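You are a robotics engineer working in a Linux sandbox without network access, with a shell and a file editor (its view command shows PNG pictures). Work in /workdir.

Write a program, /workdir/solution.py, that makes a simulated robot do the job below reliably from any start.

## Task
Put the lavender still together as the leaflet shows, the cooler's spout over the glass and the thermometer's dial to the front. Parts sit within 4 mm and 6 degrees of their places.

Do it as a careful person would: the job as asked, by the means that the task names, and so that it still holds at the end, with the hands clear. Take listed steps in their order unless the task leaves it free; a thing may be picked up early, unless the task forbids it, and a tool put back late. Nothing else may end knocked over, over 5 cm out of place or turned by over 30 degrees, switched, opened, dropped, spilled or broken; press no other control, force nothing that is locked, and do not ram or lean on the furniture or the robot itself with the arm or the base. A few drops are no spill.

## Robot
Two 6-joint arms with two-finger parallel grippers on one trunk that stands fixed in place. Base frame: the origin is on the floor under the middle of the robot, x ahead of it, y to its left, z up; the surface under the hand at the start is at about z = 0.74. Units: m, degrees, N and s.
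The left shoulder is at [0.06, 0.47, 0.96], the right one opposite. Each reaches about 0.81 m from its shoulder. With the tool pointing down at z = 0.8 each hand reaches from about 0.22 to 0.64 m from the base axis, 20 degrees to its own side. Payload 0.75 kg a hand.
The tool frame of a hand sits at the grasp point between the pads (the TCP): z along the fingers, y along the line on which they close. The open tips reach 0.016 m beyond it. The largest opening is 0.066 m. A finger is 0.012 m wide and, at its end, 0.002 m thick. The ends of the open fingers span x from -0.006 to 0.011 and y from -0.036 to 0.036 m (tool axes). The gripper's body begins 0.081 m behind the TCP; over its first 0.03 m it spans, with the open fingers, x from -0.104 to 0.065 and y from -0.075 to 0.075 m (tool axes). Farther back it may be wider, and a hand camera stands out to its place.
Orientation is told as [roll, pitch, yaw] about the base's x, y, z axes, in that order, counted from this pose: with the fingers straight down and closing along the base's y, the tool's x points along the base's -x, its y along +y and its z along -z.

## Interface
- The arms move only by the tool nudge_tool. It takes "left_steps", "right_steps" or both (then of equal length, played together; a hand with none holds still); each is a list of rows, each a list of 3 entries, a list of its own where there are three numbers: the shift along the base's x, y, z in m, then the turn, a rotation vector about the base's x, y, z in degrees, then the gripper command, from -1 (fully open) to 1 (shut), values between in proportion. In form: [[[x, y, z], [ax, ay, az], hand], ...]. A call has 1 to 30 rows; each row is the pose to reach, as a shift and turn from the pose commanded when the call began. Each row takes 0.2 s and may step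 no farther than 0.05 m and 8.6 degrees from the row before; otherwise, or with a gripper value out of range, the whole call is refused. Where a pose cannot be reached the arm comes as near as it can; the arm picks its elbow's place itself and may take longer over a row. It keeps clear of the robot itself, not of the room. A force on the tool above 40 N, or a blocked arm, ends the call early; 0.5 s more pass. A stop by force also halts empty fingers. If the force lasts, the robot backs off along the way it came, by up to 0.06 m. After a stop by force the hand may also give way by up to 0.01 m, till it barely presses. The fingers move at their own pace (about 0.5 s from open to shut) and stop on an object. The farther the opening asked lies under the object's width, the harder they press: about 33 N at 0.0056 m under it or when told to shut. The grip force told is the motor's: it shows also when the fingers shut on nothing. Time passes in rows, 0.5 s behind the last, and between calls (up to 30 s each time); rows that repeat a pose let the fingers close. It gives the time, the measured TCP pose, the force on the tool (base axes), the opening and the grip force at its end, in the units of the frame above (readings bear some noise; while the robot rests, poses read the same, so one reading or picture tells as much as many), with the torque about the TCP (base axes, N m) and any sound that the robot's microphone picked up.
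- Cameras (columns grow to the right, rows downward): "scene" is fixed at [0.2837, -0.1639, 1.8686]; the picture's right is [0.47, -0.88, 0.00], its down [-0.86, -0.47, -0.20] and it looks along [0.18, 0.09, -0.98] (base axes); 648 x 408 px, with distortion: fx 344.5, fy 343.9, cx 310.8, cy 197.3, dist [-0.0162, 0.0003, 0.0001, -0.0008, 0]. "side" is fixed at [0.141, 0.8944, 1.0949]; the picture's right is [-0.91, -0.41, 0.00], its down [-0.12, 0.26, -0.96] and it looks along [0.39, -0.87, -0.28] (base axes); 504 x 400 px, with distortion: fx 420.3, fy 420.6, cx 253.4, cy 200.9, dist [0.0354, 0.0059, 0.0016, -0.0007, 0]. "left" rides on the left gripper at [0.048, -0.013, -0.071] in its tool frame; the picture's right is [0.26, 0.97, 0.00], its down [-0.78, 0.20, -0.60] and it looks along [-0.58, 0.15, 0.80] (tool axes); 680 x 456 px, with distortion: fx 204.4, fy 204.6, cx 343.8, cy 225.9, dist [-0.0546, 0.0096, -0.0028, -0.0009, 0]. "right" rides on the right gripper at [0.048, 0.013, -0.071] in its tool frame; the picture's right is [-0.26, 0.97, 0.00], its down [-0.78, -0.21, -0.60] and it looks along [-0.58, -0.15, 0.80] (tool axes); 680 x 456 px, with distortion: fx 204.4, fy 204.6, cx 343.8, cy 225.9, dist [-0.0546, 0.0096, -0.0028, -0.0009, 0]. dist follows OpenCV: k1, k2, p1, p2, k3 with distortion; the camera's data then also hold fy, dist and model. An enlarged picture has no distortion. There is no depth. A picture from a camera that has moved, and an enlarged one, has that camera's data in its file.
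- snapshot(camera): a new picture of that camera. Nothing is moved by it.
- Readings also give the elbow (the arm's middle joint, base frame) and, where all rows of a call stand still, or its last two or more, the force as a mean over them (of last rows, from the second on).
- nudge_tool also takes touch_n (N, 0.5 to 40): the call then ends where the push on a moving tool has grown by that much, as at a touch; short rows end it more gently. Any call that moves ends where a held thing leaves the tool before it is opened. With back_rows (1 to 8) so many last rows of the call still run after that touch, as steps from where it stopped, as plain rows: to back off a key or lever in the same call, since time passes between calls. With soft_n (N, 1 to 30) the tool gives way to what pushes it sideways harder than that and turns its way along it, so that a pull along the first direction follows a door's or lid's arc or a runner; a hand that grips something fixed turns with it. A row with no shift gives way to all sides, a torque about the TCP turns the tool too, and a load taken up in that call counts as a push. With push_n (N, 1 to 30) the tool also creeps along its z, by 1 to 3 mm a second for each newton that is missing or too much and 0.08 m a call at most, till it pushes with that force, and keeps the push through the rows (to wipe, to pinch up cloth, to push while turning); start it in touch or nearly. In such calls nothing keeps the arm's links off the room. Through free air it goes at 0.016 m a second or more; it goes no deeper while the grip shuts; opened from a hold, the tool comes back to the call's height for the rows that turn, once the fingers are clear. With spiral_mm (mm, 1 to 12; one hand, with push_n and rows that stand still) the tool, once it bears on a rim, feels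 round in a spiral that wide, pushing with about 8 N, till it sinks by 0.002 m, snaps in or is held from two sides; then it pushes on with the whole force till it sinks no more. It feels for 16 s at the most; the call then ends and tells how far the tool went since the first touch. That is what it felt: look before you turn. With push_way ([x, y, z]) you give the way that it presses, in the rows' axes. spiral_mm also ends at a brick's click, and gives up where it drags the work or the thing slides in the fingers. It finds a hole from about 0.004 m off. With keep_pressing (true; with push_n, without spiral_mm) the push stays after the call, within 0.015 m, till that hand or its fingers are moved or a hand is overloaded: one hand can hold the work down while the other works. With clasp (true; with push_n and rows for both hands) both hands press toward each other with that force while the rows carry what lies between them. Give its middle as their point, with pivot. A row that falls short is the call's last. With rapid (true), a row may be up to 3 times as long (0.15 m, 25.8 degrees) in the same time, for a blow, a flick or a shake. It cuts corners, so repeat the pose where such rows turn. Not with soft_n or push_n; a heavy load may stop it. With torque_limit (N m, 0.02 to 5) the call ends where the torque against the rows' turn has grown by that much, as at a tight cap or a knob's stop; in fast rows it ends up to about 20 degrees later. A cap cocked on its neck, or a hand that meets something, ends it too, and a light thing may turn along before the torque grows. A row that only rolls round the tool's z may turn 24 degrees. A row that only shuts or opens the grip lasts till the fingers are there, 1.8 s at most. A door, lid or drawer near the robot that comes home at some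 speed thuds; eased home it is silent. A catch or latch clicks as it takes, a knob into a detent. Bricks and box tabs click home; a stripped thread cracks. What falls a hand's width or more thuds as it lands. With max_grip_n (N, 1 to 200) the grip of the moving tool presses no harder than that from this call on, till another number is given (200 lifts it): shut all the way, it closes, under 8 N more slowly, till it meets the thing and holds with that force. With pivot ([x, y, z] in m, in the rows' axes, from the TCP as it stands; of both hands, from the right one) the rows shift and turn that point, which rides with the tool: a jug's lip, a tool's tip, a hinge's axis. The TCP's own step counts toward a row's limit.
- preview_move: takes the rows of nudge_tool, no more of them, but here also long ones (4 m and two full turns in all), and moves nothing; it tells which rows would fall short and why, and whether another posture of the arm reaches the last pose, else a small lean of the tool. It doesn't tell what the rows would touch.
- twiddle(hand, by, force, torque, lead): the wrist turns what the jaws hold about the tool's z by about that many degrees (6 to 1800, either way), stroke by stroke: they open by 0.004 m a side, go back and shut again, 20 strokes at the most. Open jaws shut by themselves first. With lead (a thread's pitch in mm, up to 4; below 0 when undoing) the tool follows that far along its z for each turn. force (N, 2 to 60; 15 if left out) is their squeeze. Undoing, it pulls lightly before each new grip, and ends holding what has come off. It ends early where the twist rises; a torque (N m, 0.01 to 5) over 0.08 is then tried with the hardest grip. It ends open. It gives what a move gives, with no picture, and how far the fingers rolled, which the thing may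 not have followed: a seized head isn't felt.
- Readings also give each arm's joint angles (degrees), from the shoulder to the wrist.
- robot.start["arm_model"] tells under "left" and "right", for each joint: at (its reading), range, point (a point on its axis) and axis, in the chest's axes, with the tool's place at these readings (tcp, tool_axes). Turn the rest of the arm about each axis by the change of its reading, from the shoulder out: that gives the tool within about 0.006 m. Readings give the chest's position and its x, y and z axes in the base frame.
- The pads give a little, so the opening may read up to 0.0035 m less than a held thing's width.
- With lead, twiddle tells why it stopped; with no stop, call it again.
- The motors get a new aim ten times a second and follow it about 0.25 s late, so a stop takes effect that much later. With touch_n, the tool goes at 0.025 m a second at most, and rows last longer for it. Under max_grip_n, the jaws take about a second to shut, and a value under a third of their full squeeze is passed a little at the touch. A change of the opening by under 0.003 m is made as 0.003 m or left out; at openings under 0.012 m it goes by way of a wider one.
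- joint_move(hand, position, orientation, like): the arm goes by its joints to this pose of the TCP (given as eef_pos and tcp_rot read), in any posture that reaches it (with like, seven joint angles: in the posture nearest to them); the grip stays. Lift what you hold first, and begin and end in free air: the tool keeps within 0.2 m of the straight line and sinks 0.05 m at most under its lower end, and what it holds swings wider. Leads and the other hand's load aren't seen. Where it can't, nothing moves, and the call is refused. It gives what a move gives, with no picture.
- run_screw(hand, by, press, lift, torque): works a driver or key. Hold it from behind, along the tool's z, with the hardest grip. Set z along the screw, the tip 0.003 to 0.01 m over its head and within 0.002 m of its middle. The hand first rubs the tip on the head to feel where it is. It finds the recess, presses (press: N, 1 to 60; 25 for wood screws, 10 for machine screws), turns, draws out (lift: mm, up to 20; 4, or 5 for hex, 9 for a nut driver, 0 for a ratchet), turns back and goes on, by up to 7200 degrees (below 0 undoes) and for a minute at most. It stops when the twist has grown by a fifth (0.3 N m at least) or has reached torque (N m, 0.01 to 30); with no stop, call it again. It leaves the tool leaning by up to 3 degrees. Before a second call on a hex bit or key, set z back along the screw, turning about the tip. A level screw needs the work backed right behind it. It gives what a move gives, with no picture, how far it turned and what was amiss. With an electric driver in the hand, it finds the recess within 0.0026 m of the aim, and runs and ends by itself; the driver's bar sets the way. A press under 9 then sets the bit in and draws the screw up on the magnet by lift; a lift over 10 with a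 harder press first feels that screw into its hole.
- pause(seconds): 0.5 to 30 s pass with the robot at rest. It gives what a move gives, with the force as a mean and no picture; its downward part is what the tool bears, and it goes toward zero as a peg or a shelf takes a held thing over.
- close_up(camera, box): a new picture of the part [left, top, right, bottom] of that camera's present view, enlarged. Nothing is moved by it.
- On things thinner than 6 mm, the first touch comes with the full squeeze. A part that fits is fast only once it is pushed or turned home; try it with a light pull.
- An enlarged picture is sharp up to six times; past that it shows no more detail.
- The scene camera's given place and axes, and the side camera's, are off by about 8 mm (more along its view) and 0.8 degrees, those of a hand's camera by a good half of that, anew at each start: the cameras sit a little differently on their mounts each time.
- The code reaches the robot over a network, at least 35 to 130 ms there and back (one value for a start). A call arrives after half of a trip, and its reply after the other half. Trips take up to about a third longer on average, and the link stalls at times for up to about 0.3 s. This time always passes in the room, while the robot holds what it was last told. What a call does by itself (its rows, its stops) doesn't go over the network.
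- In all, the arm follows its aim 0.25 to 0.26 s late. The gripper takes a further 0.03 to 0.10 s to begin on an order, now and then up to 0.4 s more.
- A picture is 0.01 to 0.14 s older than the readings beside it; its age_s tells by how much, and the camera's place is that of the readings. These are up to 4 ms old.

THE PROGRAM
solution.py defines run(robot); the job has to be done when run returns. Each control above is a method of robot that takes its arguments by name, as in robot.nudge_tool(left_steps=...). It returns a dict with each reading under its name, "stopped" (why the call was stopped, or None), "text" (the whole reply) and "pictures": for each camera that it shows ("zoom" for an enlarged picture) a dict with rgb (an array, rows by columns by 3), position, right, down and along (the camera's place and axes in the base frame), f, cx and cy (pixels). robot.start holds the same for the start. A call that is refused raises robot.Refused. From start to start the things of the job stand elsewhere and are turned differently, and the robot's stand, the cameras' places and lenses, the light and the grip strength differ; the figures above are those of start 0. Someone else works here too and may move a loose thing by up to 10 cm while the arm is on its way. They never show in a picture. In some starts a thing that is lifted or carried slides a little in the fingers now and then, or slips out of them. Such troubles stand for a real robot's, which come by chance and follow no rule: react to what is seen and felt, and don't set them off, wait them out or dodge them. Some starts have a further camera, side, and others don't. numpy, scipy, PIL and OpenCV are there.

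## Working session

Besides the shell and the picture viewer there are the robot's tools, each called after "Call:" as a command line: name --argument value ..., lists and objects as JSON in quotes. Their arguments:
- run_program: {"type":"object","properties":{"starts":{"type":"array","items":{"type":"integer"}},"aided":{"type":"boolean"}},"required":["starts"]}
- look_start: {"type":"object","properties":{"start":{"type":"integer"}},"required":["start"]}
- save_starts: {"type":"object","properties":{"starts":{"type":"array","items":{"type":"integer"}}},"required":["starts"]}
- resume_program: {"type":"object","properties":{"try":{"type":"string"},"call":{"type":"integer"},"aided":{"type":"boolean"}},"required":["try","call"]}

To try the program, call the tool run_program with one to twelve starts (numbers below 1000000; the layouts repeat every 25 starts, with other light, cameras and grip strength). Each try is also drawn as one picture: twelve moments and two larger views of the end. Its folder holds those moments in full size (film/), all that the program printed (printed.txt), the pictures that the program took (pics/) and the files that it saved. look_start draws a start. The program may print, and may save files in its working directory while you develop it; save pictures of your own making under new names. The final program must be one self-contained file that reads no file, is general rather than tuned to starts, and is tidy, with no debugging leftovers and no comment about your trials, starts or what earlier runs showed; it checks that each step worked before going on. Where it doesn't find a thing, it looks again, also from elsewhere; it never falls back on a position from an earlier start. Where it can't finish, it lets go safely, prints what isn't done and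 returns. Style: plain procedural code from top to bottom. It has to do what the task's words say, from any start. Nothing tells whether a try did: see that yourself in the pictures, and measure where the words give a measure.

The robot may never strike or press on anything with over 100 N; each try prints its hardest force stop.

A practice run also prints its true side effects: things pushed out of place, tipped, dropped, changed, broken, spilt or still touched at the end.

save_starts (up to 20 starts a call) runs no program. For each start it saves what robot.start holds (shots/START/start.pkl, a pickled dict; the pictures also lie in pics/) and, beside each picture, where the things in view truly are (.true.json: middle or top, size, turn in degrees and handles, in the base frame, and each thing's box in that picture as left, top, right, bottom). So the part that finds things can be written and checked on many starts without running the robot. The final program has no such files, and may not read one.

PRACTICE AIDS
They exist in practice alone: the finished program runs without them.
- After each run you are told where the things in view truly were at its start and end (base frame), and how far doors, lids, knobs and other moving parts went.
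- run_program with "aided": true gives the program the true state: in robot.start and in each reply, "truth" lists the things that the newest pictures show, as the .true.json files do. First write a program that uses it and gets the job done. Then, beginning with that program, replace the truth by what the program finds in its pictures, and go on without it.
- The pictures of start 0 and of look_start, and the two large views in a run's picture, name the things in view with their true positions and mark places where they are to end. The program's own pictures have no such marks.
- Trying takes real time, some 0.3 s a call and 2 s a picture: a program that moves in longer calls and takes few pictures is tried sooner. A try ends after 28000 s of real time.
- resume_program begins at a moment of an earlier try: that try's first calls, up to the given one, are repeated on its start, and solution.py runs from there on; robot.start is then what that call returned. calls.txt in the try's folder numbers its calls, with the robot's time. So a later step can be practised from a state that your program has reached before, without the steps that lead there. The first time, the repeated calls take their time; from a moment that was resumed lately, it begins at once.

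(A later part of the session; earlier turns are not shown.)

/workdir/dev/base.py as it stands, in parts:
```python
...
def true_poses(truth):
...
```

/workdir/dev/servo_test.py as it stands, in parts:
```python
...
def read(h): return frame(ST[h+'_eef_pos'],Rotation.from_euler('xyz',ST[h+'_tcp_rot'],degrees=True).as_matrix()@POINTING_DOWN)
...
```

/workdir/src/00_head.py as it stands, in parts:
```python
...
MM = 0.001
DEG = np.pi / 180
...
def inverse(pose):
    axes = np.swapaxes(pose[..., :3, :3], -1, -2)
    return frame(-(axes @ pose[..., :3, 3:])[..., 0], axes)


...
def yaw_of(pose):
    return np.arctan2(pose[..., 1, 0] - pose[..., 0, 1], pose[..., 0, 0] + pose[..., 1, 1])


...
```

```bash
cd /workdir && cat src/20_mesh.py src/30_match.py src/40_arm.py
```

```text
def rings_of(piece):
    """The cross sections (in mm) whose skin is this piece of a shape."""
    kind, points = piece[0], np.array(piece[2], float)
    if kind == "box":
        (x0, y0, z0), (x1, y1, z1) = points
        corners = np.array([(x0, y0), (x1, y0), (x1, y1), (x0, y1)])
        middle = np.tile(corners.mean(0), (4, 1))
        rings = np.array([np.c_[xy, np.full(4, z)] for xy, z in
                          ((middle, z0), (corners, z0), (corners, z1), (middle, z1))])
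        return rings @ about("z", piece[3] * DEG).T if len(piece) > 3 else rings
    if kind == "skin":
        return points
    if kind == "tube":
        steps = unit(np.diff(points, axis=0))
        ways = unit(np.r_[steps[:1], steps[1:] + steps[:-1], steps[-1:]])
        angles = np.arange(12)[:, None] * np.pi / 6
        side, rings = np.array([0.6, 0.64, 0.48]), []
        for point, way in zip(points, ways):
            side = unit(side - way * (side @ way))
            rings.append(point + piece[3] * (np.cos(angles) * side + np.sin(angles) * np.cross(way, side)))
        return np.array([np.tile(points[0], (12, 1))] + rings + [np.tile(points[-1], (12, 1))])
    count = 32 if points[:, 0].max() > 13 else 20
    angles = np.arange(count) * 2 * np.pi / count
    rings = np.stack([points[:, :1] * np.cos(angles), points[:, :1] * np.sin(angles),
                      np.repeat(points[:, 1:], count, 1)], -1)
    if kind == "disc":
        rings = rings @ about("y", np.pi / 2).T
    return rings + (piece[3] if len(piece) > 3 else 0)


def build_mesh(pieces):
    points, faces, paints, edges = [], [], [], []
    point_count = face_count = 0
    for piece in pieces:
        rings = rings_of(piece) * MM
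        k, n = rings.shape[:2]
        v = point_count + np.arange(k * n).reshape(k, n)
        w = np.roll(v, -1, 1)
        f = face_count + np.arange((k - 1) * n).reshape(k - 1, n)
        points.append(rings.reshape(-1, 3))
        faces.append(np.stack([v[:-1], w[:-1], w[1:], v[1:]], -1).reshape(-1, 4))
        paints.append(np.full(f.size, PAINTS.index(piece[1])))
        edges.append(np.stack([v[:-1], v[1:], np.roll(f, 1, 1), f], -1).reshape(-1, 4))
        edges.append(np.stack([v[1:-1], w[1:-1], f[:-1], f[1:]], -1).reshape(-1, 4))
        if np.allclose(rings[0], rings[-1]):
            edges.append(np.stack([v[0], w[0], f[-1], f[0]], -1))
        point_count += v.size
        face_count += f.size
    points, faces = np.concatenate(points), np.concatenate(faces)
    quads = points[faces]
    normals = np.cross(quads[:, 2] - quads[:, 0], quads[:, 3] - quads[:, 1])
    centres, edges = quads.mean(1), np.concatenate(edges)
    convex = ((centres[edges[:, 3]] - points[edges[:, :2]].mean(1)) * normals[edges[:, 2]]).sum(1) < 0
    return {"points": points, "faces": faces, "paints": np.concatenate(paints), "edges": edges[convex],
            "normals": unit(normals), "centres": centres, "areas": np.linalg.norm(normals, axis=1) / 2}


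# ---------------------------------------------------------------- pictures

def camera_pose(picture):
    axes = np.array([picture["right"], picture["down"], picture["along"]], float).T
    return frame(picture["position"], turn(turn_of(axes)))


def project(picture, points):
    """Pixels of points given in the camera's axes."""
    depth = np.maximum(points[..., 2], 0.004)
    x, y = points[..., 0] / depth, points[..., 1] / depth
    if picture.get("dist") is not None:
        k1, k2, p1, p2, k3 = picture["dist"]
        r2 = np.minimum(x * x + y * y, 9)
        scale = 1 + r2 * (k1 + r2 * (k2 + r2 * k3))
        x, y = (x * scale + 2 * p1 * x * y + p2 * (r2 + 2 * x * x),
                y * scale + 2 * p2 * x * y + p1 * (r2 + 2 * y * y))
    return np.stack([x * picture["f"] + picture["cx"], y * picture.get("fy", picture["f"]) + picture["cy"]], -1)


def inside(picture, pixels, margin=0):
    height, width = picture["rgb"].shape[:2]
    return ((pixels > margin) & (pixels < np.array([width, height]) - 1 - margin)).all(-1)


def cast(bodies, rays):
    """Depth, paint and body of the first face that each ray (z = 1) meets; bodies are in camera axes."""
    depth, paint, owner = np.full(len(rays), np.inf), np.full(len(rays), -1), np.full(len(rays), -1)
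    for number, (mesh, points, normals, front) in enumerate(bodies):
        quads = points[mesh["faces"][front]]
        ahead = quads[..., 2] > 0.002
        flat = quads[..., :2] / np.maximum(quads[..., 2:], 1e-6)
        low, high = flat.min(1), flat.max(1)
        low[~ahead.any(1)] = np.inf
        near = np.flatnonzero(((rays[:, :2] >= low.min(0, initial=np.inf))
                               & (rays[:, :2] <= high.max(0, initial=-np.inf))).all(1))
        x, y = rays[near, :1], rays[near, 1:2]
        ray, face = np.nonzero((x >= low[:, 0]) & (x <= high[:, 0]) & (y >= low[:, 1]) & (y <= high[:, 1]))
        ray = near[ray]
        sides = np.cross(quads, np.roll(quads, -1, 1))
        hit = (np.einsum("ijk,ik->ij", sides[face], rays[ray]) <= 1e-14).all(1)
        ray, face = ray[hit], face[hit]
        normal = normals[front][face]
        reach = (normal * quads[face, 0]).sum(1) / np.minimum((normal * rays[ray]).sum(1), -1e-9)
        order = np.argsort(-reach)
        order = order[(reach[order] < depth[ray[order]]) & (reach[order] > 0.002)]
        depth[ray[order]], owner[ray[order]] = reach[order], number
        paint[ray[order]] = mesh["paints"][front][face[order]]
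    return depth, paint, owner


def seen_from(camera, mesh, pose):
    local = inverse(camera) @ pose
    normals = mesh["normals"] @ local[:3, :3].T
    front = (normals * apply(local, mesh["centres"])).sum(1) < -1e-9
    return mesh, apply(local, mesh["points"]), normals, front


def outline(picture, camera, scene, wanted, spacing=6.0):
    """Points along the visible outlines of the wanted things; scene maps names to (mesh, pose)."""
    names = list(scene)
    bodies = [seen_from(camera, *scene[name]) for name in names]
    found = []
    for name in wanted:
        mesh, points, _, front = bodies[names.index(name)]
        edges = mesh["edges"][front[mesh["edges"][:, 2]] != front[mesh["edges"][:, 3]]]
        a, b = points[edges[:, 0]], points[edges[:, 1]]
        length = np.linalg.norm(project(picture, a) - project(picture, b), axis=1)
        length = np.cumsum(np.minimum(length, 2500) * (np.maximum(a[:, 2], b[:, 2]) > 0.01))
        if not len(length):
            continue
        marks = np.arange(spacing / 2, length[-1], spacing)
        index = np.searchsorted(length, marks)
        part = ((length[index] - marks) / np.diff(length, prepend=0)[index])[:, None]
        edges, a, b = edges[index], a[index], b[index]
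        point = a + part * (b - a)
        face = np.where(front[edges[:, 2]], edges[:, 2], edges[:, 3])
        outward = unit(np.cross(b - a, point))
        outward *= np.sign((outward * (point - points[mesh["faces"][face]].mean(1))).sum(1))[:, None]
        keep = (point[:, 2] > 0.012) & inside(picture, project(picture, point), 4)
        found.append([array[keep] for array in (point, unit(b - a), outward, mesh["paints"][face],
                                                np.full(len(point), names.index(name)), edges[:, :2], part)])
    if not found:
        return None
    point, along, outward, paint, body, ends, part = (np.concatenate(column) for column in zip(*found))
    pixel = project(picture, point)
    tangent = unit(project(picture, point + 1e-5 * along) - pixel)
    normal = np.c_[tangent[:, 1], -tangent[:, 0]]
    scale = ((project(picture, point + 1e-5 * outward) - pixel) * normal).sum(1) / 1e-5
    normal, scale = normal * np.sign(scale)[:, None], np.maximum(np.abs(scale), 1.0)
    beside = point + outward * (0.5 / scale)[:, None]
    depth, behind, _ = cast(bodies, beside / beside[:, 2:])
    keep = depth > point[:, 2] - 0.001 - 2 / scale
    lines = {"point": apply(camera, point), "push": (outward * scale[:, None]) @ camera[:3, :3].T, "pixel": pixel,
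             "normal": normal, "scale": scale, "paint": paint, "behind": behind, "name": np.array(names)[body],
             "ends": ends, "part": part}
    return {key: value[keep] for key, value in lines.items()} if keep.any() else None


# ---------------------------------------------------------------- matching outlines to a picture

# Clusters of each paint's colours: share, then mean and spread of log(R/G), log(G/B) and log(G).
COLOURS = {
    "copper": [(0.8, 0.55, 0.65, 4.55, 0.18, 0.25, 0.45), (0.2, 0.3, 0.3, 5.2, 0.1, 0.12, 0.3)],
    "brass": [(1, 0.2, 1.1, 4.8, 0.08, 0.4, 0.4)],
    "wood": [(1, 0.42, 0.65, 4.2, 0.08, 0.15, 0.4)],
    "oak": [(1, 0.25, 0.6, 4.9, 0.06, 0.12, 0.3)],
    "black": [(1, 0, 0, 3.3, 0.12, 0.17, 0.45)],
    "steel": [(1, 0, 0, 4.9, 0.04, 0.04, 0.35)],
    "lavender": [(1, 0.25, -0.7, 4.2, 0.2, 0.3, 0.5)],
    "glass": [(1, -0.2, -0.07, 4.85, 0.12, 0.07, 0.4)],
    "blue": [(1, -0.4, -0.4, 4.6, 0.2, 0.2, 0.4)],
    "white": [(1, 0, 0, 5.2, 0.04, 0.04, 0.3)],
    "marble": [(1, 0, 0, 5.15, 0.04, 0.04, 0.35)],
    "other": [(1, 0, 0.1, 4.6, 0.5, 0.5, 0.8)],
}


def colour_features(rgb):
    logs = np.log(rgb + 10.0)
    return np.stack([logs[..., 0] - logs[..., 1], logs[..., 1] - logs[..., 2], logs[..., 1]], -1)


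def colour_table(cast_of_light):
    """How likely each of 64^3 colours is for each paint; the last row is for an unknown background."""
    levels = np.arange(2, 256, 4, dtype=np.float32)
    rgb = np.stack(np.meshgrid(levels, levels, levels, indexing="ij"), -1).reshape(-1, 3)
    clipped = np.clip((rgb.min(1, keepdims=True) - 225) / 25, 0, 1)
    features = colour_features(rgb) - np.r_[cast_of_light, 0] * (1 - clipped)
    table = np.full((len(PAINTS) + 1, len(rgb)), 1e-4, np.float32)
    for row, paint in zip(table, PAINTS):
        for share, *numbers in COLOURS[paint]:
            mean, spread = np.reshape(numbers, (2, 3))
            row += share / spread.prod() * (1 + (((features - mean) / spread) ** 2).sum(1) / 12) ** -7.5
    table[-1] = sum(share * table[PAINTS.index(paint)] for paint, share in
                    (("marble", 0.5), ("other", 0.4), ("black", 0.1)))
    return table


def colour_cast(picture):
    """The tint of the grey and white surfaces in a picture."""
    rgb = cv2.blur(picture["rgb"], (5, 5))[::3, ::3].reshape(-1, 3)
    features = colour_features(rgb[(rgb.max(1) < 245) & (rgb.min(1) > 90)])[:, :2]
    tint = np.zeros(2)
    for width in (0.25, 0.15, 0.08, 0.05):
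        near = features[np.linalg.norm(features - tint, axis=1) < width]
        tint = np.median(near, 0) if len(near) > 50 else tint
    return tint


def colour_index(rgb):
    rgb = np.clip(rgb, 0, 255).astype(np.int32) >> 2
    return rgb[..., 0] << 12 | rgb[..., 1] << 6 | rgb[..., 2]


def prepare(picture, table):
    smooth = cv2.GaussianBlur(picture["rgb"].astype(np.float32), (0, 0), 0.7)
    return dict(picture, smooth=smooth, table=table, maps={})


def paint_map(picture, paint, blur):
    """For each pixel, the chance that it shows this paint rather than the background."""
    if (paint, blur) not in picture["maps"]:
        index = colour_index(picture["smooth"])
        own = picture["table"][paint][index]
        picture["maps"][paint, blur] = cv2.GaussianBlur(own / (own + picture["table"][-1][index]), (0, 0), blur)
    return picture["maps"][paint, blur]


def edge_choices(picture, lines, reach):
    """The three likeliest edges across each outline point: their offsets in pixels and their weights."""
    steps = np.arange(-reach - 3, reach + 4, dtype=float)
    tangent = lines["normal"][:, None, ::-1] * (1, -1)
    places = lines["pixel"][:, None] + steps[:, None] * lines["normal"][:, None]
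    colours = sum(cv2.remap(picture["smooth"], (places + shift * tangent).astype(np.float32), None,
                            cv2.INTER_LINEAR, borderMode=cv2.BORDER_REPLICATE) for shift in (-1.5, 0, 1.5)) / 3
    change = colours[:, 2:] - colours[:, :-2]
    grey = change.mean(-1, keepdims=True)
    strength = np.sqrt(grey[..., 0] ** 2 + 2.5 * ((change - grey) ** 2).sum(-1))
    index = colour_index(colours)
    table = picture["table"]
    own = table[lines["paint"][:, None], index]
    other = table[lines["behind"][:, None], index]
    stray = 0.1 * table[PAINTS.index("black")][index] * (lines["behind"] >= 0)[:, None]
    total = own + other + stray + 0.01
    own, other = 0.03 + own / total, 0.03 + (other + stray) / total
    fit = np.maximum(own[:, 1:-5], own[:, :-6]) * np.maximum(other[:, 5:-1], other[:, 6:])
    before, middle, after = strength[:, 1:-3], strength[:, 2:-2], strength[:, 3:-1]
    peak = (middle >= before) & (middle > after) & inside(picture, places[:, 3:-3], 2)
    weight = peak * fit * middle ** 2 / (middle ** 2 + 18.0 ** 2)
    offset = steps[3:-3] + 0.5 * (before - after) / np.minimum(before + after - 2 * middle, -1e-6)
    best = np.argsort(-weight * np.exp(-0.5 * (steps[3:-3] / reach) ** 2), axis=1)[:, :3]
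    return np.take_along_axis(offset, best, 1).clip(-reach, reach), np.take_along_axis(weight, best, 1)


def assign(offsets, weights, expected, width):
    """For each point, the edge offset that it most likely belongs to, and how far that is to be trusted."""
    chance = weights * np.exp(-0.5 * ((offsets - expected[:, None]) / width[:, None]) ** 2)
    total = chance.sum(1)
    return (chance * offsets).sum(1) / np.maximum(total, 1e-30), total / (total + 0.12)


def wrenches(lines):
    """How many pixels each point moves outward per unit of a shift and of a turn about the base origin."""
    return np.c_[lines["push"], np.cross(lines["point"], lines["push"])]


def rough_match(picture, camera, lines, twists, random):
    """Searches for the change (in standard deviations; twists: points x 6 x n) that best fits the colours."""
    pick = np.flatnonzero(lines["paint"] != lines["behind"])
    pick = random.permutation(pick)[:300]
    if len(pick) < 8:
        return np.zeros(twists.shape[2]), 0.0
    point, normal, paints, pixel = (lines[key][pick] for key in ("point", "normal", "paint", "pixel"))
    shifts = twists[pick, :3] + np.cross(twists[pick, 3:], point[:, :, None], axis=1)
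    local = apply(inverse(camera), point)[:, None] + 1e-3 * shifts.transpose(0, 2, 1) @ camera[:3, :3]
    flow = (project(picture, local) - pixel[:, None]) / 1e-3
    size = np.sqrt((flow ** 2).sum((1, 2)).mean())
    count = twists.shape[2]
    elite = np.zeros((1, count))
    root = np.eye(count) * 1.3
    for stage, tries in enumerate((2500, 800, 600, 500, 400)):
        blur = float(np.clip(np.round(size * 0.25 / 1.7 ** stage), 1, 6))
        trials = elite[random.integers(len(elite), size=tries)] + random.standard_normal((tries, count)) @ root
        trials[:len(elite)] = elite
        places = (pixel[:, None] + trials @ flow).astype(np.float32)
        scores = -0.0025 * (trials ** 2).sum(1)
        for paint in np.unique(paints):
            rows = paints == paint
            step = ((1 + blur) * normal[rows, None]).astype(np.float32)
            within, beyond = (cv2.remap(paint_map(picture, paint, blur), places[rows] + side * step, None,
                                        cv2.INTER_LINEAR, borderMode=cv2.BORDER_REPLICATE) for side in (-1, 1))
            scores += (within - beyond).sum(0) / len(pick)
        order = np.argsort(-scores)
        elite = trials[order[:25]]
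        values, axes = np.linalg.eigh(np.cov(elite.T).reshape(count, count) * 0.5 + root.T @ root * 0.03)
        root = (axes * np.sqrt(values)).T
    return elite[0], scores[order[0]]



# ---------------------------------------------------------------- the arms

HANDS = ("left", "right")
SHOULDER = {"left": np.array([0.06, 0.47, 0.96]), "right": np.array([0.06, -0.47, 0.96])}
UPPER_ARM, FOREARM, WRIST = np.array([0.06, 0, 0.3]), 0.3, 0.1997
POINTING_DOWN = np.diag([-1.0, 1.0, -1.0])
LOWEST = np.array([-100, -60, 24, -150, 12, -165]) * DEG
HIGHEST = np.array([100, 66, 160, 150, 120, 165]) * DEG
SAG = np.array([0, 2.0, 1.3, 2.3, 1.3, 0]) * DEG
STICKING = np.array([0.14, 0.09, 0.42, 0.14, 0.2, 0.11]) * DEG
STICKING_WITH_LEVER = np.array([0, 1.25, 0, 0, 0, 0]) * DEG


def aimed(azimuth, tilt):
    """Axes of a tool that closes level and is raised by tilt from straight down toward azimuth."""
    return about("z", azimuth) @ about("y", -tilt) @ POINTING_DOWN


def linkage(hand, joints):
    """The tool's pose, and each joint's axis and a point on it."""
    q1, q2, q3, q4, q5, q6 = np.moveaxis(joints, -1, 0)
    swing = about("z", q1)
    forearm = swing @ about("y", q2 + q3)
    rolled = forearm @ about("z", q4)
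    tool = rolled @ about("y", q5) @ about("z", q6)
    elbow = SHOULDER[hand] + swing @ about("y", q2) @ UPPER_ARM
    wrist = elbow + FOREARM * forearm[..., 2]
    shoulder = np.broadcast_to(SHOULDER[hand], elbow.shape)
    axes = np.stack([swing[..., 2], swing[..., 1], swing[..., 1], forearm[..., 2], rolled[..., 1], tool[..., 2]], -2)
    points = np.stack([shoulder, shoulder, elbow, wrist, wrist, wrist], -2)
    return frame(wrist + WRIST * tool[..., 2], tool), axes, points


def joints_for(hand, pose):
    wrist = pose[..., :3, 3] - WRIST * pose[..., :3, 2] - SHOULDER[hand]
    span, upper = np.linalg.norm(wrist, axis=-1), np.linalg.norm(UPPER_ARM)
    q1 = np.arctan2(wrist[..., 1], wrist[..., 0])
    lean = np.arccos(wrist[..., 2] / span)
    q2 = lean - np.arccos(np.clip((upper ** 2 + span ** 2 - FOREARM ** 2) / (2 * upper * span), -1, 1))
    q2 = q2 - np.arctan2(UPPER_ARM[0], UPPER_ARM[2])
    pitch = lean + np.arccos(np.clip((FOREARM ** 2 + span ** 2 - upper ** 2) / (2 * FOREARM * span), -1, 1))
    rest = about("y", -pitch) @ about("z", -q1) @ pose[..., :3, :3]
    return np.stack([q1, q2, pitch - q2, np.arctan2(rest[..., 1, 2], rest[..., 0, 2]),
                     np.arccos(np.clip(rest[..., 2, 2], -1, 1)), np.arctan2(rest[..., 2, 1], -rest[..., 2, 0])], -1)


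def give_of(hand, joints):
    """How far each joint sags below its command, and how far friction lets it stay from there."""
    tool, axes, points = linkage(hand, joints)
    lever = (np.cross(tool[..., None, :3, 3] - points, (0, 0, -1)) * axes).sum(-1)
    return SAG * lever, STICKING + STICKING_WITH_LEVER * np.abs(lever)
```

```bash
cd /workdir && cat dev/base.py dev/servo_test.py dev/localize.py dev/kinfit2.py dev/collect.py dev/collect2.py; cat shots/0/*scene*.true.json 2>/dev/null | head -60; ls shots/0 shots/0/pics
```

```text
import pickle,glob,json,time,sys
for f in sorted(glob.glob('/workdir/src/[0-8]*.py')): exec(compile(open(f).read(),f,'exec'))
np.set_printoptions(suppress=True, precision=2, linewidth=200)
TN={'spirit burner':'burner','stove ring':'stove','still pot':'pot','still column':'column','lavender sieve':'sieve','onion dome':'dome','catch glass':'glass','cooler pedestal':'pedestal','cooler bucket':'bucket','cooling coil':'coil','swan neck pipe':'pipe','dial thermometer':'dial'}
def true_poses(truth):
    out={}
    for n,t in truth.items():
        if n not in TN: continue
        k=TN[n];R=about('z',(t['yaw']+90)*DEG)
        off={'bucket':(10.5,0,0),'pipe':(0,85,0)}.get(k,(0,0,0))
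        p=np.array(t['centre'])+R@np.array(off)*MM;p[2]=TABLE
        out[k]=frame(p,R)
    if 'pipe' in out: out['rest']=out['pipe'].copy()
    return out
def draw(P,lines,scale=1,extra=None):
    im=cv2.resize(P['rgb'][...,::-1],None,fx=scale,fy=scale,interpolation=cv2.INTER_CUBIC).copy()
    if lines is not None:
        for i,u in enumerate((lines['pixel']+0.5)*scale-0.5):
            col=(0,255,0) if extra is None or extra[i] else (255,0,255)
            cv2.circle(im,(int(round(u[0]*16)),int(round(u[1]*16))),12,col,-1,cv2.LINE_AA,4)
    return im
def sheet(ims,cols,path,size=None):
    if size: ims=[cv2.resize(i,size,interpolation=cv2.INTER_AREA) for i in ims]
    h=max(i.shape[0] for i in ims);w=max(i.shape[1] for i in ims)
    ims=[cv2.copyMakeBorder(i,0,h-i.shape[0],0,w-i.shape[1],0) for i in ims]
    ims+=[ims[0]*0]*(-len(ims)%cols)
    cv2.imwrite(path,np.vstack([np.hstack(ims[i:i+cols]) for i in range(0,len(ims),cols)]))
R0=np.diag([-1.,1,-1])
def read_tool(st,h): return frame(st[h+'_eef_pos'],Rotation.from_euler('xyz',st[h+'_tcp_rot'],degrees=True).as_matrix()@R0)
def warp(P,cam,c,u,v,w,h,s):
    a=(np.arange(w)-w/2)/s/1000;b=(h/2-np.arange(h))/s/1000
    X=np.array(c)+a[None,:,None]*np.array(u)+b[:,None,None]*np.array(v)
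    U=project(P,apply(inverse(cam),X)).astype('f')
    return cv2.remap(P['rgb'][...,::-1],U[...,0],U[...,1],cv2.INTER_CUBIC)
def grid(im,s,step=10,c=(0,0),lab=2):
    h,w=im.shape[:2];o=im.copy();G=[(k,int(round(w/2+(k*step-c[0])*s)),int(round(h/2-(k*step-c[1])*s))) for k in range(-60,61)]
    for k,x,y in G: cv2.line(o,(x,0),(x,h),(255,255,0),1);cv2.line(o,(0,y),(w,y),(255,255,0),1)
    o=cv2.addWeighted(o,0.25,im,0.75,0)
    for k,x,y in G:
        if k%lab==0: cv2.putText(o,str(k*step),(x-8,12),0,0.4,(0,0,255),1);cv2.putText(o,str(k*step),(0,y+4),0,0.4,(0,0,255),1)
    return o
import pickle
ST={};CMD={}
def note(r): ST.update({k:v for k,v in r.items() if k!='pictures'});return r
def read(h): return frame(ST[h+'_eef_pos'],Rotation.from_euler('xyz',ST[h+'_tcp_rot'],degrees=True).as_matrix()@POINTING_DOWN)
def jump(robot,h,q):
    T=linkage(h,q)[0];CMD[h]=T
    note(robot.joint_move(hand=h,position=T[:3,3].tolist(),orientation=Rotation.from_matrix(T[:3,:3]@POINTING_DOWN).as_euler('xyz',degrees=True).tolist()))
def play(robot,h,qs):
    T=linkage(h,np.array(qs))[0];C=CMD[h];CMD[h]=T[-1]
    note(robot.nudge_tool(**{h+'_steps':[[(t[:3,3]-C[:3,3]).tolist(),(turn_of(t[:3,:3]@C[:3,:3].T)/DEG).tolist(),-1] for t in T]}))
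def run(robot):
    note(robot.start);h='left';rng=np.random.default_rng(0);REC=[]
    jump(robot,'right',joints_for('right',frame([.15,-.25,1.15],aimed(70*DEG,0))))
    R=aimed(-40*DEG,35*DEG);p=np.array([.53,.085,1.0]);jump(robot,h,joints_for(h,frame(p,R)))
    for trial in range(7):
        for v in range(4):
            goal=frame(p+rng.uniform(-1,1,3)*[.01,.01,.02],R);t=joints_for(h,goal);sag,band=give_of(h,t)
            q=joints_for(h,read(h));way=np.tanh((t-q)/(.15*DEG))
            play(robot,h,[q+(t-q)*f-sag+band*way*.9 for f in (.25,.5,.75,1,1)]+[t-sag])
            E=[];bias=np.zeros(6)
            for i in range(6):
                q=joints_for(h,read(h));e=t-q;E.append(np.r_[(read(h)[:3,3]-goal[:3,3])/MM,-e/DEG])
                if i==5: break
                c=t-sag+bias
                if v==0: play(robot,h,[c+np.clip(5*e,-band,band)]*2+[c])
                if v==1: jump(robot,h,c+np.clip(5*e,-band,band))
                if v==2: play(robot,h,[c+np.clip(5*e,-band,band)]*2)
                if v==3: play(robot,h,[c+np.clip(3*e,-.7*band,.7*band)]*8)
                bias+=.3*e
            REC.append((v,E))
    pickle.dump(REC,open('servo.pkl','wb'))
exec(open('dev/base.py').read())
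mounts=pickle.load(open('dev/mounts.pkl','rb'))
M={n:build_mesh(s) for n,s in SHAPES.items()};FM={s:build_mesh(finger_shape(s)) for s in (1,-1)}
rng=np.random.default_rng(0)
def mk(T,rec,cam,s):
    sc={n:(M[n],T[n]) for n in T}
    if rec['cam'] in ('left','right'):
        tl=cam@inverse(mounts[s,rec['cam']]);w=rec['st'][rec['cam']+'_width']
        for k in FM: sc['f%d'%k]=(FM[k],tl@frame([0,k*(w/2-.0003),0]))
    return sc
def fine(P,get,x,sig,want,jac,steps=((8,4),(6,2.5),(4,1.5),(4,1.))):
    for reach,wd in steps:
        cam,sc=get(x);L=outline(P,cam,sc,want,4)
        if L is None: return x,0,L,None
        o,wt=edge_choices(P,L,reach);J=wrenches(L)@jac(x);d=np.zeros(6)
        for k in range(3):
            t,c=assign(o,wt,J@d,np.full(len(o),wd));W=c/wd**2
            d=np.linalg.solve(J.T@(J*W[:,None])+np.diag(1/sig**2),J.T@(W*t))
        x=moved(x,d)
    return x,c.mean(),L,c
def rough(P,get,x,sig,want,jac):
    for f in (1,.4):
        cam,sc=get(x);L=outline(P,cam,sc,want,4)
        if L is None: return x
        d,_=rough_match(P,cam,L,np.tile(jac(x)*sig*f,(len(L['pixel']),1,1)),rng);x=moved(x,d*sig*f)
    return x
if __name__=='__main__':
  for s in (0,10,4):
    truth,OUT=pickle.load(open(f'runs/008_start{s}/data.pkl','rb'));T=true_poses(truth)
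    tabs={};cams=[];ims=[];Q=[]
    for i,r in enumerate(OUT):
        c=r['cam'];P=r['pics'][0][1]
        if c not in tabs: tabs[c]=colour_table(colour_cast(P));print(c,colour_cast(P))
        P=prepare(P,tabs[c]);hand=c in('left','right')
        x=read_tool(r['st'],c)@mounts[s,c] if hand else camera_pose(P)
        sig=np.array([8*MM]*3+[(2.2 if hand else .8)*DEG]*3)
        get=lambda x:(x,mk(T,r,x,s));jac=lambda x:-twist_about(x)
        best=None
        for k in range(2):
            y=fine(P,get,rough(P,get,x,sig,list(T),jac),sig,list(T),jac)
            if best is None or y[1]>best[1]: best=y
        x,q,L,cc=best;cams.append(x);Q.append(q)
        if i==0:
            b=frame([.53,0,TABLE]);sg=np.array([.025,.025,1e-6,1e-6,1e-6,.01])
            g2=lambda b:(x,{'board':(M['board'],b)})
            b,q,L,cc=fine(P,g2,rough(P,g2,b,sg,['board'],twist_about),sg,['board'],twist_about);T['board']=b;print('board',b[:3,3]*1000,yaw_of(b)/DEG,q)
        if i%11==2: ims.append(draw(P,L,1,cc>.5)[::-1,::-1])
    print(np.array(Q))
    pickle.dump((T,cams,Q),open(f'dev/loc{s}.pkl','wb'))
    if s==0: sheet(ims[:6],3,'v/a.png')
exec(open('dev/base.py').read())
from scipy.optimize import least_squares
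mounts=pickle.load(open('dev/mounts.pkl','rb'))
SG=np.r_[[.004]*3,[.005,.005,.012],[.012,.012,.04,.04],[.002]*3,[.005,.005,.04]]
for s in (0,10,4):
  truth,OUT=pickle.load(open(f'runs/008_start{s}/data.pkl','rb'));T,cams,Q=pickle.load(open(f'dev/loc{s}.pkl','rb'))
  for h in HANDS:
    I=[i for i,r in enumerate(OUT) if r['cam']==h and r['tag']!='fingers' and Q[i]>.3]
    rd=np.array([read_tool(OUT[i]['st'],h) for i in I]);cp=np.array([camera_pose(OUT[i]['pics'][0][1]) for i in I]);tr=np.array([cams[i] for i in I])@inverse(mounts[s,h])
    m=inverse(rd)@cp;mm=frame(m[:,:3,3].mean(0),turn(turn_of(m[:,:3,:3]).mean(0)));rc=cp@inverse(mm)
    d=(rc[:,:3,3]-rd[:,:3,3]);A=np.concatenate([np.tile(np.eye(3),(len(I),1,1)),rd[:,:3,:3]],2).reshape(-1,6);x=np.linalg.lstsq(A,d.ravel(),rcond=None)[0]
    print(s,h,'cam-read: world',x[:3]*1000,'tool',x[3:]*1000,'res',(d.ravel()-A@x).std()*1000)
    for nm,src in (('read',rd),('cam',rc)):
        q=joints_for(h,src)
        def res(x,raw=False):
            p=moved(frame(SHOULDER[h]),x[:6])@frame(-SHOULDER[h])@linkage(h,q+np.r_[0,x[6:10],0])[0]@moved(np.eye(4),x[10:])
            e=np.c_[(p[:,:3,3]-tr[:,:3,3])/MM,turn_of(p[:,:3,:3]@inverse(tr)[:,:3,:3])/DEG]
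            return e if raw else np.r_[(e/([.35]*3+[.06]*3)).ravel(),x/SG]
        x=least_squares(res,np.zeros(16),loss='cauchy',f_scale=2,x_scale=SG).x
        print('   ',nm,np.median(abs(res(x,1)),0)*1.48,'base',x[:3]/MM,x[3:6]/DEG,'j',x[6:10]/DEG,'tool',x[10:13]/MM,x[13:]/DEG)
def box_at(P, c, size):
    d = np.array(c) - P["position"]
    z = d @ P["along"]
    if z < 0.03: return None
    x, y = d @ P["right"] / z, d @ P["down"] / z
    r2 = x * x + y * y
    if r2 > 2.5: return None
    k = 1 + P["dist"][0] * r2 + P["dist"][1] * r2 * r2
    u, v = P["cx"] + P["f"] * x * k, P["cy"] + P["f"] * y * k
    H, W = P["rgb"].shape[:2]
    if not (10 < u < W - 10 and 10 < v < H - 10): return None
    s = max(P["f"] * size / z / 2, H / 12)
    b = [u - s * W / H, v - s, u + s * W / H, v + s]
    return [int(max(0, b[0])), int(max(0, b[1])), int(min(W, b[2])), int(min(H, b[3]))]
OUT = []
def shoot(robot, cam, things=(), tag=""):
    note(robot.pause(seconds=0.5))
    P = robot.snapshot(camera=cam)["pictures"][cam]
    rec = dict(cam=cam, st=dict(ST), cmd=dict(CMD), pics=[("full", P)], tag=tag)
    for n, c, size in things:
        b = box_at(P, c, size)
        if b: rec["pics"].append((n, robot.close_up(camera=cam, box=b)["pictures"]["zoom"]))
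    OUT.append(rec)
def goto(robot, h, p, R):
    L = line(CMD[h], (np.array(p), R))
    for i in range(0, len(L), 28): play(robot, h, L[i:i + 28])
def run(robot):
    note(robot.start)
    truth = {t["name"]: t for t in robot.start["truth"]}
    allt = [(n, t["centre"], max(t["size"]) * 1.5) for n, t in truth.items() if n != "pipe rest"]
    park = {"left": ([0.15, 0.25, 1.15], tool(-70, 0)), "right": ([0.15, -0.25, 1.15], tool(70, 0))}
    for h in park: jump(robot, h, *park[h])
    B = ("board", [0.52, 0, 0.75], 0.36)
    shoot(robot, "scene", [B, ("l", [0.52, 0.35, 0.75], 0.42), ("r", [0.48, -0.35, 0.75], 0.42), ("p", [0.7, -0.27, 0.78], 0.3)])
    shoot(robot, "side", [B] + allt)
    rng = np.random.default_rng(int(truth["still pot"]["centre"][0] * 1e4))
    for h, s in (("left", 1), ("right", -1)):
        k = 0
        while k < 24:
            p = np.array([rng.uniform(0.3, 0.62), s * rng.uniform(-0.1, 0.42), rng.uniform(0.93, 1.08)])
            tilt = rng.uniform(0, 65)
            az = np.degrees(np.arctan2(p[1] - SH[h][1], p[0] - 0.06)) + rng.uniform(-40, 40)
            R = tool(az, tilt)
            with np.errstate(invalid="ignore"): q = np.degrees(ik(h, p, R))
            if not np.isfinite(q).all() or q[1] > 65 or q[2] < 25 or not 20 < q[4] < 120 or abs(q[3]) > 100: continue
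            goto(robot, h, p, R)
            shoot(robot, h, [B], "rand")
            k += 1
        goto(robot, h, [0.45, s * 0.05, 0.98], tool(-s * 50, 40))
        for x, az in ((0.44, 65), (0.54, 75)):
            goto(robot, h, [x, s * 0.03, 0.93], tool(-s * az, 55))
            goto(robot, h, [x, s * 0.03, 0.85], tool(-s * az, 55))
            shoot(robot, h, [t for t in allt if t[1][1] * s < 0], "low")
            goto(robot, h, [x, s * 0.03, 0.95], tool(-s * az, 55))
        goto(robot, h, [0.48, 0, 0.9], tool(-s * 20, 35))
        shoot(robot, h, [B] + [t for t in allt if "pipe" in t[0] or "dial" in t[0]], "front")
        goto(robot, h, [0.4, s * 0.1, 1.0], tool(-s * 40, 10))
        for g in (-1, -0.5, 0, 0.5, 1):
            play(robot, h, [CMD[h]] * 4, g)
            shoot(robot, h, [], "fingers")
        goto(robot, h, *park[h])
    pickle.dump((truth, OUT), open("data.pkl", "wb"))
def run(robot):
    note(robot.start);OUT={'truth':robot.start['truth'],'start':robot.start['pictures']}
    for h,s in (('left',1),('right',-1)): jump(robot,h,joints_for(h,frame([.15,s*.25,1.15],aimed(-s*70*DEG,0))))
    P=robot.snapshot(camera='scene')['pictures']['scene'];OUT['full']=P;OUT['zoom']=[]
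    def zoom(pts):
        u=project(P,apply(inverse(camera_pose(P)),np.array(pts)));H,W=P['rgb'].shape[:2]
        b=np.r_[u.min(0),u.max(0)].clip(0,[W,H,W,H]).astype(int).tolist()
        return robot.close_up(camera='scene',box=b)['pictures']['zoom']
    for y0,y1 in ((-.65,.65),(-.62,-.1),(-.2,.2),(.1,.62)):
        OUT['zoom'].append(zoom([(x,y,.76) for x in (.25,.85) for y in (y0,y1)]))
    OUT['grip']=[]
    if abs(OUT['truth'][0]['centre'][0]-.653)<.0005:
        for roll in (0,90,180-20):
            T=frame([.42,-.12,1.2],aimed(45*DEG,90*DEG)@about('z',roll*DEG));jump(robot,'right',joints_for('right',T));note(robot.pause(seconds=1))
            OUT['grip'].append((dict(ST),zoom(apply(T,[(x,y,z) for x in (-.1,.1) for y in (-.1,.1) for z in (-.27,0)]))))
    pickle.dump(OUT,open('data.pkl','wb'))
shots/0:
pics
start.pkl

shots/0/pics:
000_left.json
000_left.png
000_left.true.json
000_right.json
000_right.png
000_right.true.json
000_scene.json
000_scene.png
000_scene.true.json
000_side.json
000_side.png
000_side.true.json
```

View /workdir/start0/pics/000_scene.png

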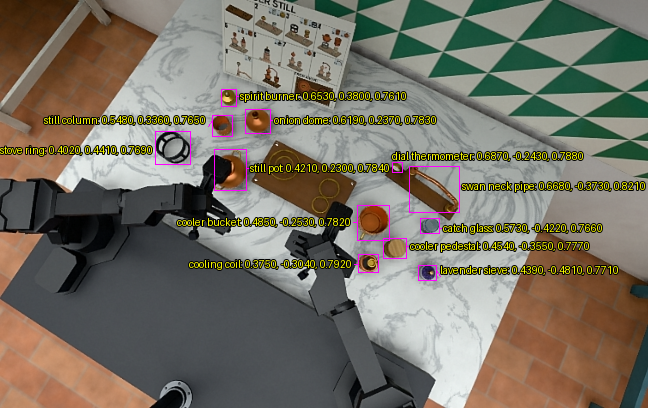

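View /workdir/start0/pics/000_side.png

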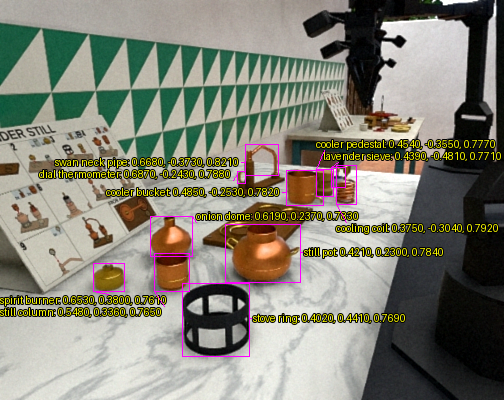

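```bash
cd /workdir && cat > /tmp/t.py <<'E'
exec(open('dev/base.py').read())
print(open('shots/0/pics/000_scene.true.json').read()[:1500])
for s in range(25):
    st=pickle.load(open(f'shots/{s}/start.pkl','rb'))
    if s==0: print([k for k in st]); print({k:(v if k!='rgb' else v.shape) for k,v in st['pictures']['left'].items()})
    tr={t['name']:t for t in json.load(open(f'shots/{s}/pics/000_scene.true.json'))} if isinstance(json.load(open(f'shots/{s}/pics/000_scene.true.json')),list) else None
    T=true_poses(tr)
    if 'dial' in T and 'pipe' in T: print(s,len(T),list(st['pictures']),(inverse(T['pipe'])@T['dial'])[:3,3]/MM,yaw_of(T['pipe'])/DEG,yaw_of(T['dial'])/DEG, np.array(st['pictures']['scene']['position']))
    else: print(s,len(T))
E
python3 /tmp/t.py
```

```text
{"time_s": 0.0, "things": [{"name": "spirit burner", "centre": [0.653, 0.38, 0.761], "size": [0.05, 0.05, 0.042], "yaw": -104.0, "tilt": 0, "foot_top_z": [0.74, 0.782], "box": [221, 89, 236, 106]}, {"name": "stove ring", "centre": [0.402, 0.441, 0.769], "size": [0.094, 0.094, 0.058], "yaw": -100.0, "tilt": 0, "foot_top_z": [0.74, 0.798], "box": [155, 131, 190, 164]}, {"name": "still pot", "centre": [0.421, 0.23, 0.784], "size": [0.146, 0.109, 0.088], "yaw": 3.0, "tilt": 0, "foot_top_z": [0.74, 0.828], "box": [214, 149, 246, 190]}, {"name": "still column", "centre": [0.548, 0.336, 0.765], "size": [0.056, 0.055, 0.05], "yaw": -92.0, "tilt": 0, "foot_top_z": [0.74, 0.79], "box": [212, 115, 232, 136]}, {"name": "lavender sieve", "centre": [0.439, -0.481, 0.771], "size": [0.047, 0.047, 0.062], "yaw": -122.0, "tilt": 0, "foot_top_z": [0.74, 0.802], "box": [418, 265, 436, 280]}, {"name": "onion dome", "centre": [0.619, 0.237, 0.783], "size": [0.084, 0.084, 0.086], "yaw": -111.0, "tilt": 0, "foot_top_z": [0.74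, 0.826], "box": [245, 109, 270, 133]}, {"name": "catch glass", "centre": [0.573, -0.422, 0.766], "size": [0.044, 0.044, 0.052], "yaw": -92.0, "tilt": 0, "foot_top_z": [0.74, 0.792], "box": [420, 218, 439, 233]}, {"name": "cooler pedestal", "centre": [0.454, -0.355, 0.777], "size": [0.056, 0.056, 0.075], "yaw": -90.0, "tilt": 0, "foot_top_z": [0.74, 0.815], "box": [383, 238, 406, 258]}, {"name": "cooler bucket", "centre": [0.485, -0.253, 0.782], "size": [0.088, 0.109, 0.085], "y
['stopped', 'text', 't', 'left_eef_pos', 'left_tcp_rot', 'left_contact_force', 'left_wrist_torque', 'left_width', 'left_gripper_force', 'left_joint angles', 'left_elbow', 'right_eef_pos', 'right_tcp_rot', 'right_contact_force', 'right_wrist_torque', 'right_width', 'right_gripper_force', 'right_joint angles', 'right_elbow', 'chest position', 'chest axes', 'pictures', 'arm_model']
{'position': array([0.22, 0.09, 1.14]), 'right': array([-0.25,  0.97,  0.02]), 'down': array([0.78, 0.19, 0.6 ]), 'along': array([ 0.57,  0.16, -0.8 ]), 'f': 204.4, 'cx': 343.8, 'cy': 225.9, 'fy': 204.6, 'dist': array([-0.05,  0.01, -0.  , -0.  ,  0.  ]), 'model': 'radial', 'age_s': 0.047, 'rgb': (456, 680, 3)}Traceback (most recent call last):
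  File "/tmp/t.py", line 7, in <module>
    T=true_poses(tr)
  File "<string>", line 7, in true_poses
AttributeError: 'NoneType' object has no attribute 'items'
```

```bash
cd /workdir && cat >> dev/base.py <<'E'
def shot(s):
    st=pickle.load(open(f'/workdir/shots/{s}/start.pkl','rb'));tr={}
    for f in glob.glob(f'/workdir/shots/{s}/pics/*.true.json'):
        for t in json.load(open(f))['things']: tr[t['name']]=t
    return st,true_poses(tr)
E
cat > /tmp/t.py <<'E'
exec(open('dev/base.py').read())
for s in range(25):
    st,T=shot(s)
    if 'dial' in T and 'pipe' in T: print(s,len(T),len(st['pictures']),(inverse(T['pipe'])@T['dial'])[:3,3]/MM,round(yaw_of(T['pipe'])/DEG),round(yaw_of(T['dial'])/DEG), np.array(st['pictures']['scene']['position']),st['chest position'])
    else: print(s,len(T))
E
python3 /tmp/t.py
```

```text
0 13 4 [ 0.72 46.38  0.  ] -8 -8 [ 0.28 -0.16  1.87] [0.0, 0.0, 0.9601]
1 13 4 [-0.27 46.47  0.  ] -22 -22 [0.26 0.32 1.91] [0.0, -0.0, 0.96]
2 13 4 [-0.43 45.54  0.  ] -9 -9 [ 0.32 -0.05  1.9 ] [0.0, 0.0002, 0.9601]
3 13 4 [ 0.21 45.36  0.  ] 30 30 [0.43 0.11 1.95] [0.0002, -0.0, 0.96]
4 13 4 [-0.02 45.27  0.  ] 24 24 [0.34 0.19 1.88] [-0.0001, 0.0001, 0.9598]
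5 13 4 [-1.13 46.24  0.  ] 3 3 [0.37 0.02 2.05] [-0.0001, 0.0001, 0.9602]
6 13 4 [-1.29 45.04  0.  ] -13 -13 [-0.04 -0.21  2.25] [-0.0, 0.0, 0.9599]
7 13 4 [-1.46 46.37  0.  ] -5 -5 [0.3  0.29 1.84] [-0.0001, 0.0, 0.9601]
8 13 4 [-0.54 46.55  0.  ] 5 5 [ 0.06 -0.01  2.28] [0.0, 0.0001, 0.9599]
9 13 4 [-0.72 45.63  0.  ] -20 -20 [0.11 0.3  2.23] [-0.0002, 0.0002, 0.96]
10 13 4 [-0.16 46.31  0.  ] -4 -4 [0.12 0.08 2.19] [0.0001, 0.0001, 0.96]
11 13 4 [-0.84 45.58  0.  ] 26 26 [0.67 0.02 1.9 ] [-0.0, 0.0, 0.9599]
12 13 4 [ 0.27 45.02  0.  ] 1 1 [ 0.66 -0.05  1.98] [0.0002, 0.0, 0.9601]
13 13 4 [ 0.99 46.21  0.  ] 15 15 [0.27 0.24 1.86] [-0.0, -0.0003, 0.96]
14 13 4 [-1.55 45.85  0.  ] 9 9 [ 0.03 -0.28  2.22] [-0.0, 0.0, 0.96]
15 13 4 [ 0.29 46.01  0.  ] 1 1 [ 0.31 -0.01  1.9 ] [-0.0001, 0.0001, 0.9601]
16 13 4 [ 0.84 46.38  0.  ] -4 -4 [ 0.19 -0.04  1.89] [0.0002, -0.0001, 0.96]
17 13 4 [-1.03 46.1   0.  ] 7 7 [0.29 0.22 1.9 ] [-0.0001, -0.0001, 0.9599]
18 13 4 [ 0.25 45.51  0.  ] 31 31 [0.1  0.32 2.23] [-0.0, 0.0002, 0.9601]
19 13 4 [ 0.65 46.12  0.  ] 29 29 [0.25 0.37 1.89] [0.0001, -0.0001, 0.9603]
20 13 4 [-0.16 45.74  0.  ] 21 21 [0.12 0.02 1.89] [-0.0001, 0.0002, 0.9602]
21 13 4 [-0.31 45.27  0.  ] -13 -13 [0.22 0.31 1.83] [-0.0001, -0.0, 0.96]
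22 13 4 [-0.29 46.24  0.  ] 19 19 [ 0.54 -0.12  1.98] [-0.0001, 0.0, 0.9601]
23 13 4 [-0.91 46.59  0.  ] 11 11 [ 0.27 -0.28  1.9 ] [-0.0001, -0.0001, 0.96]
24 13 4 [ 0.22 45.97  0.  ] -20 -20 [ 0.16 -0.05  1.96] [0.0002, -0.0001, 0.9603]
```

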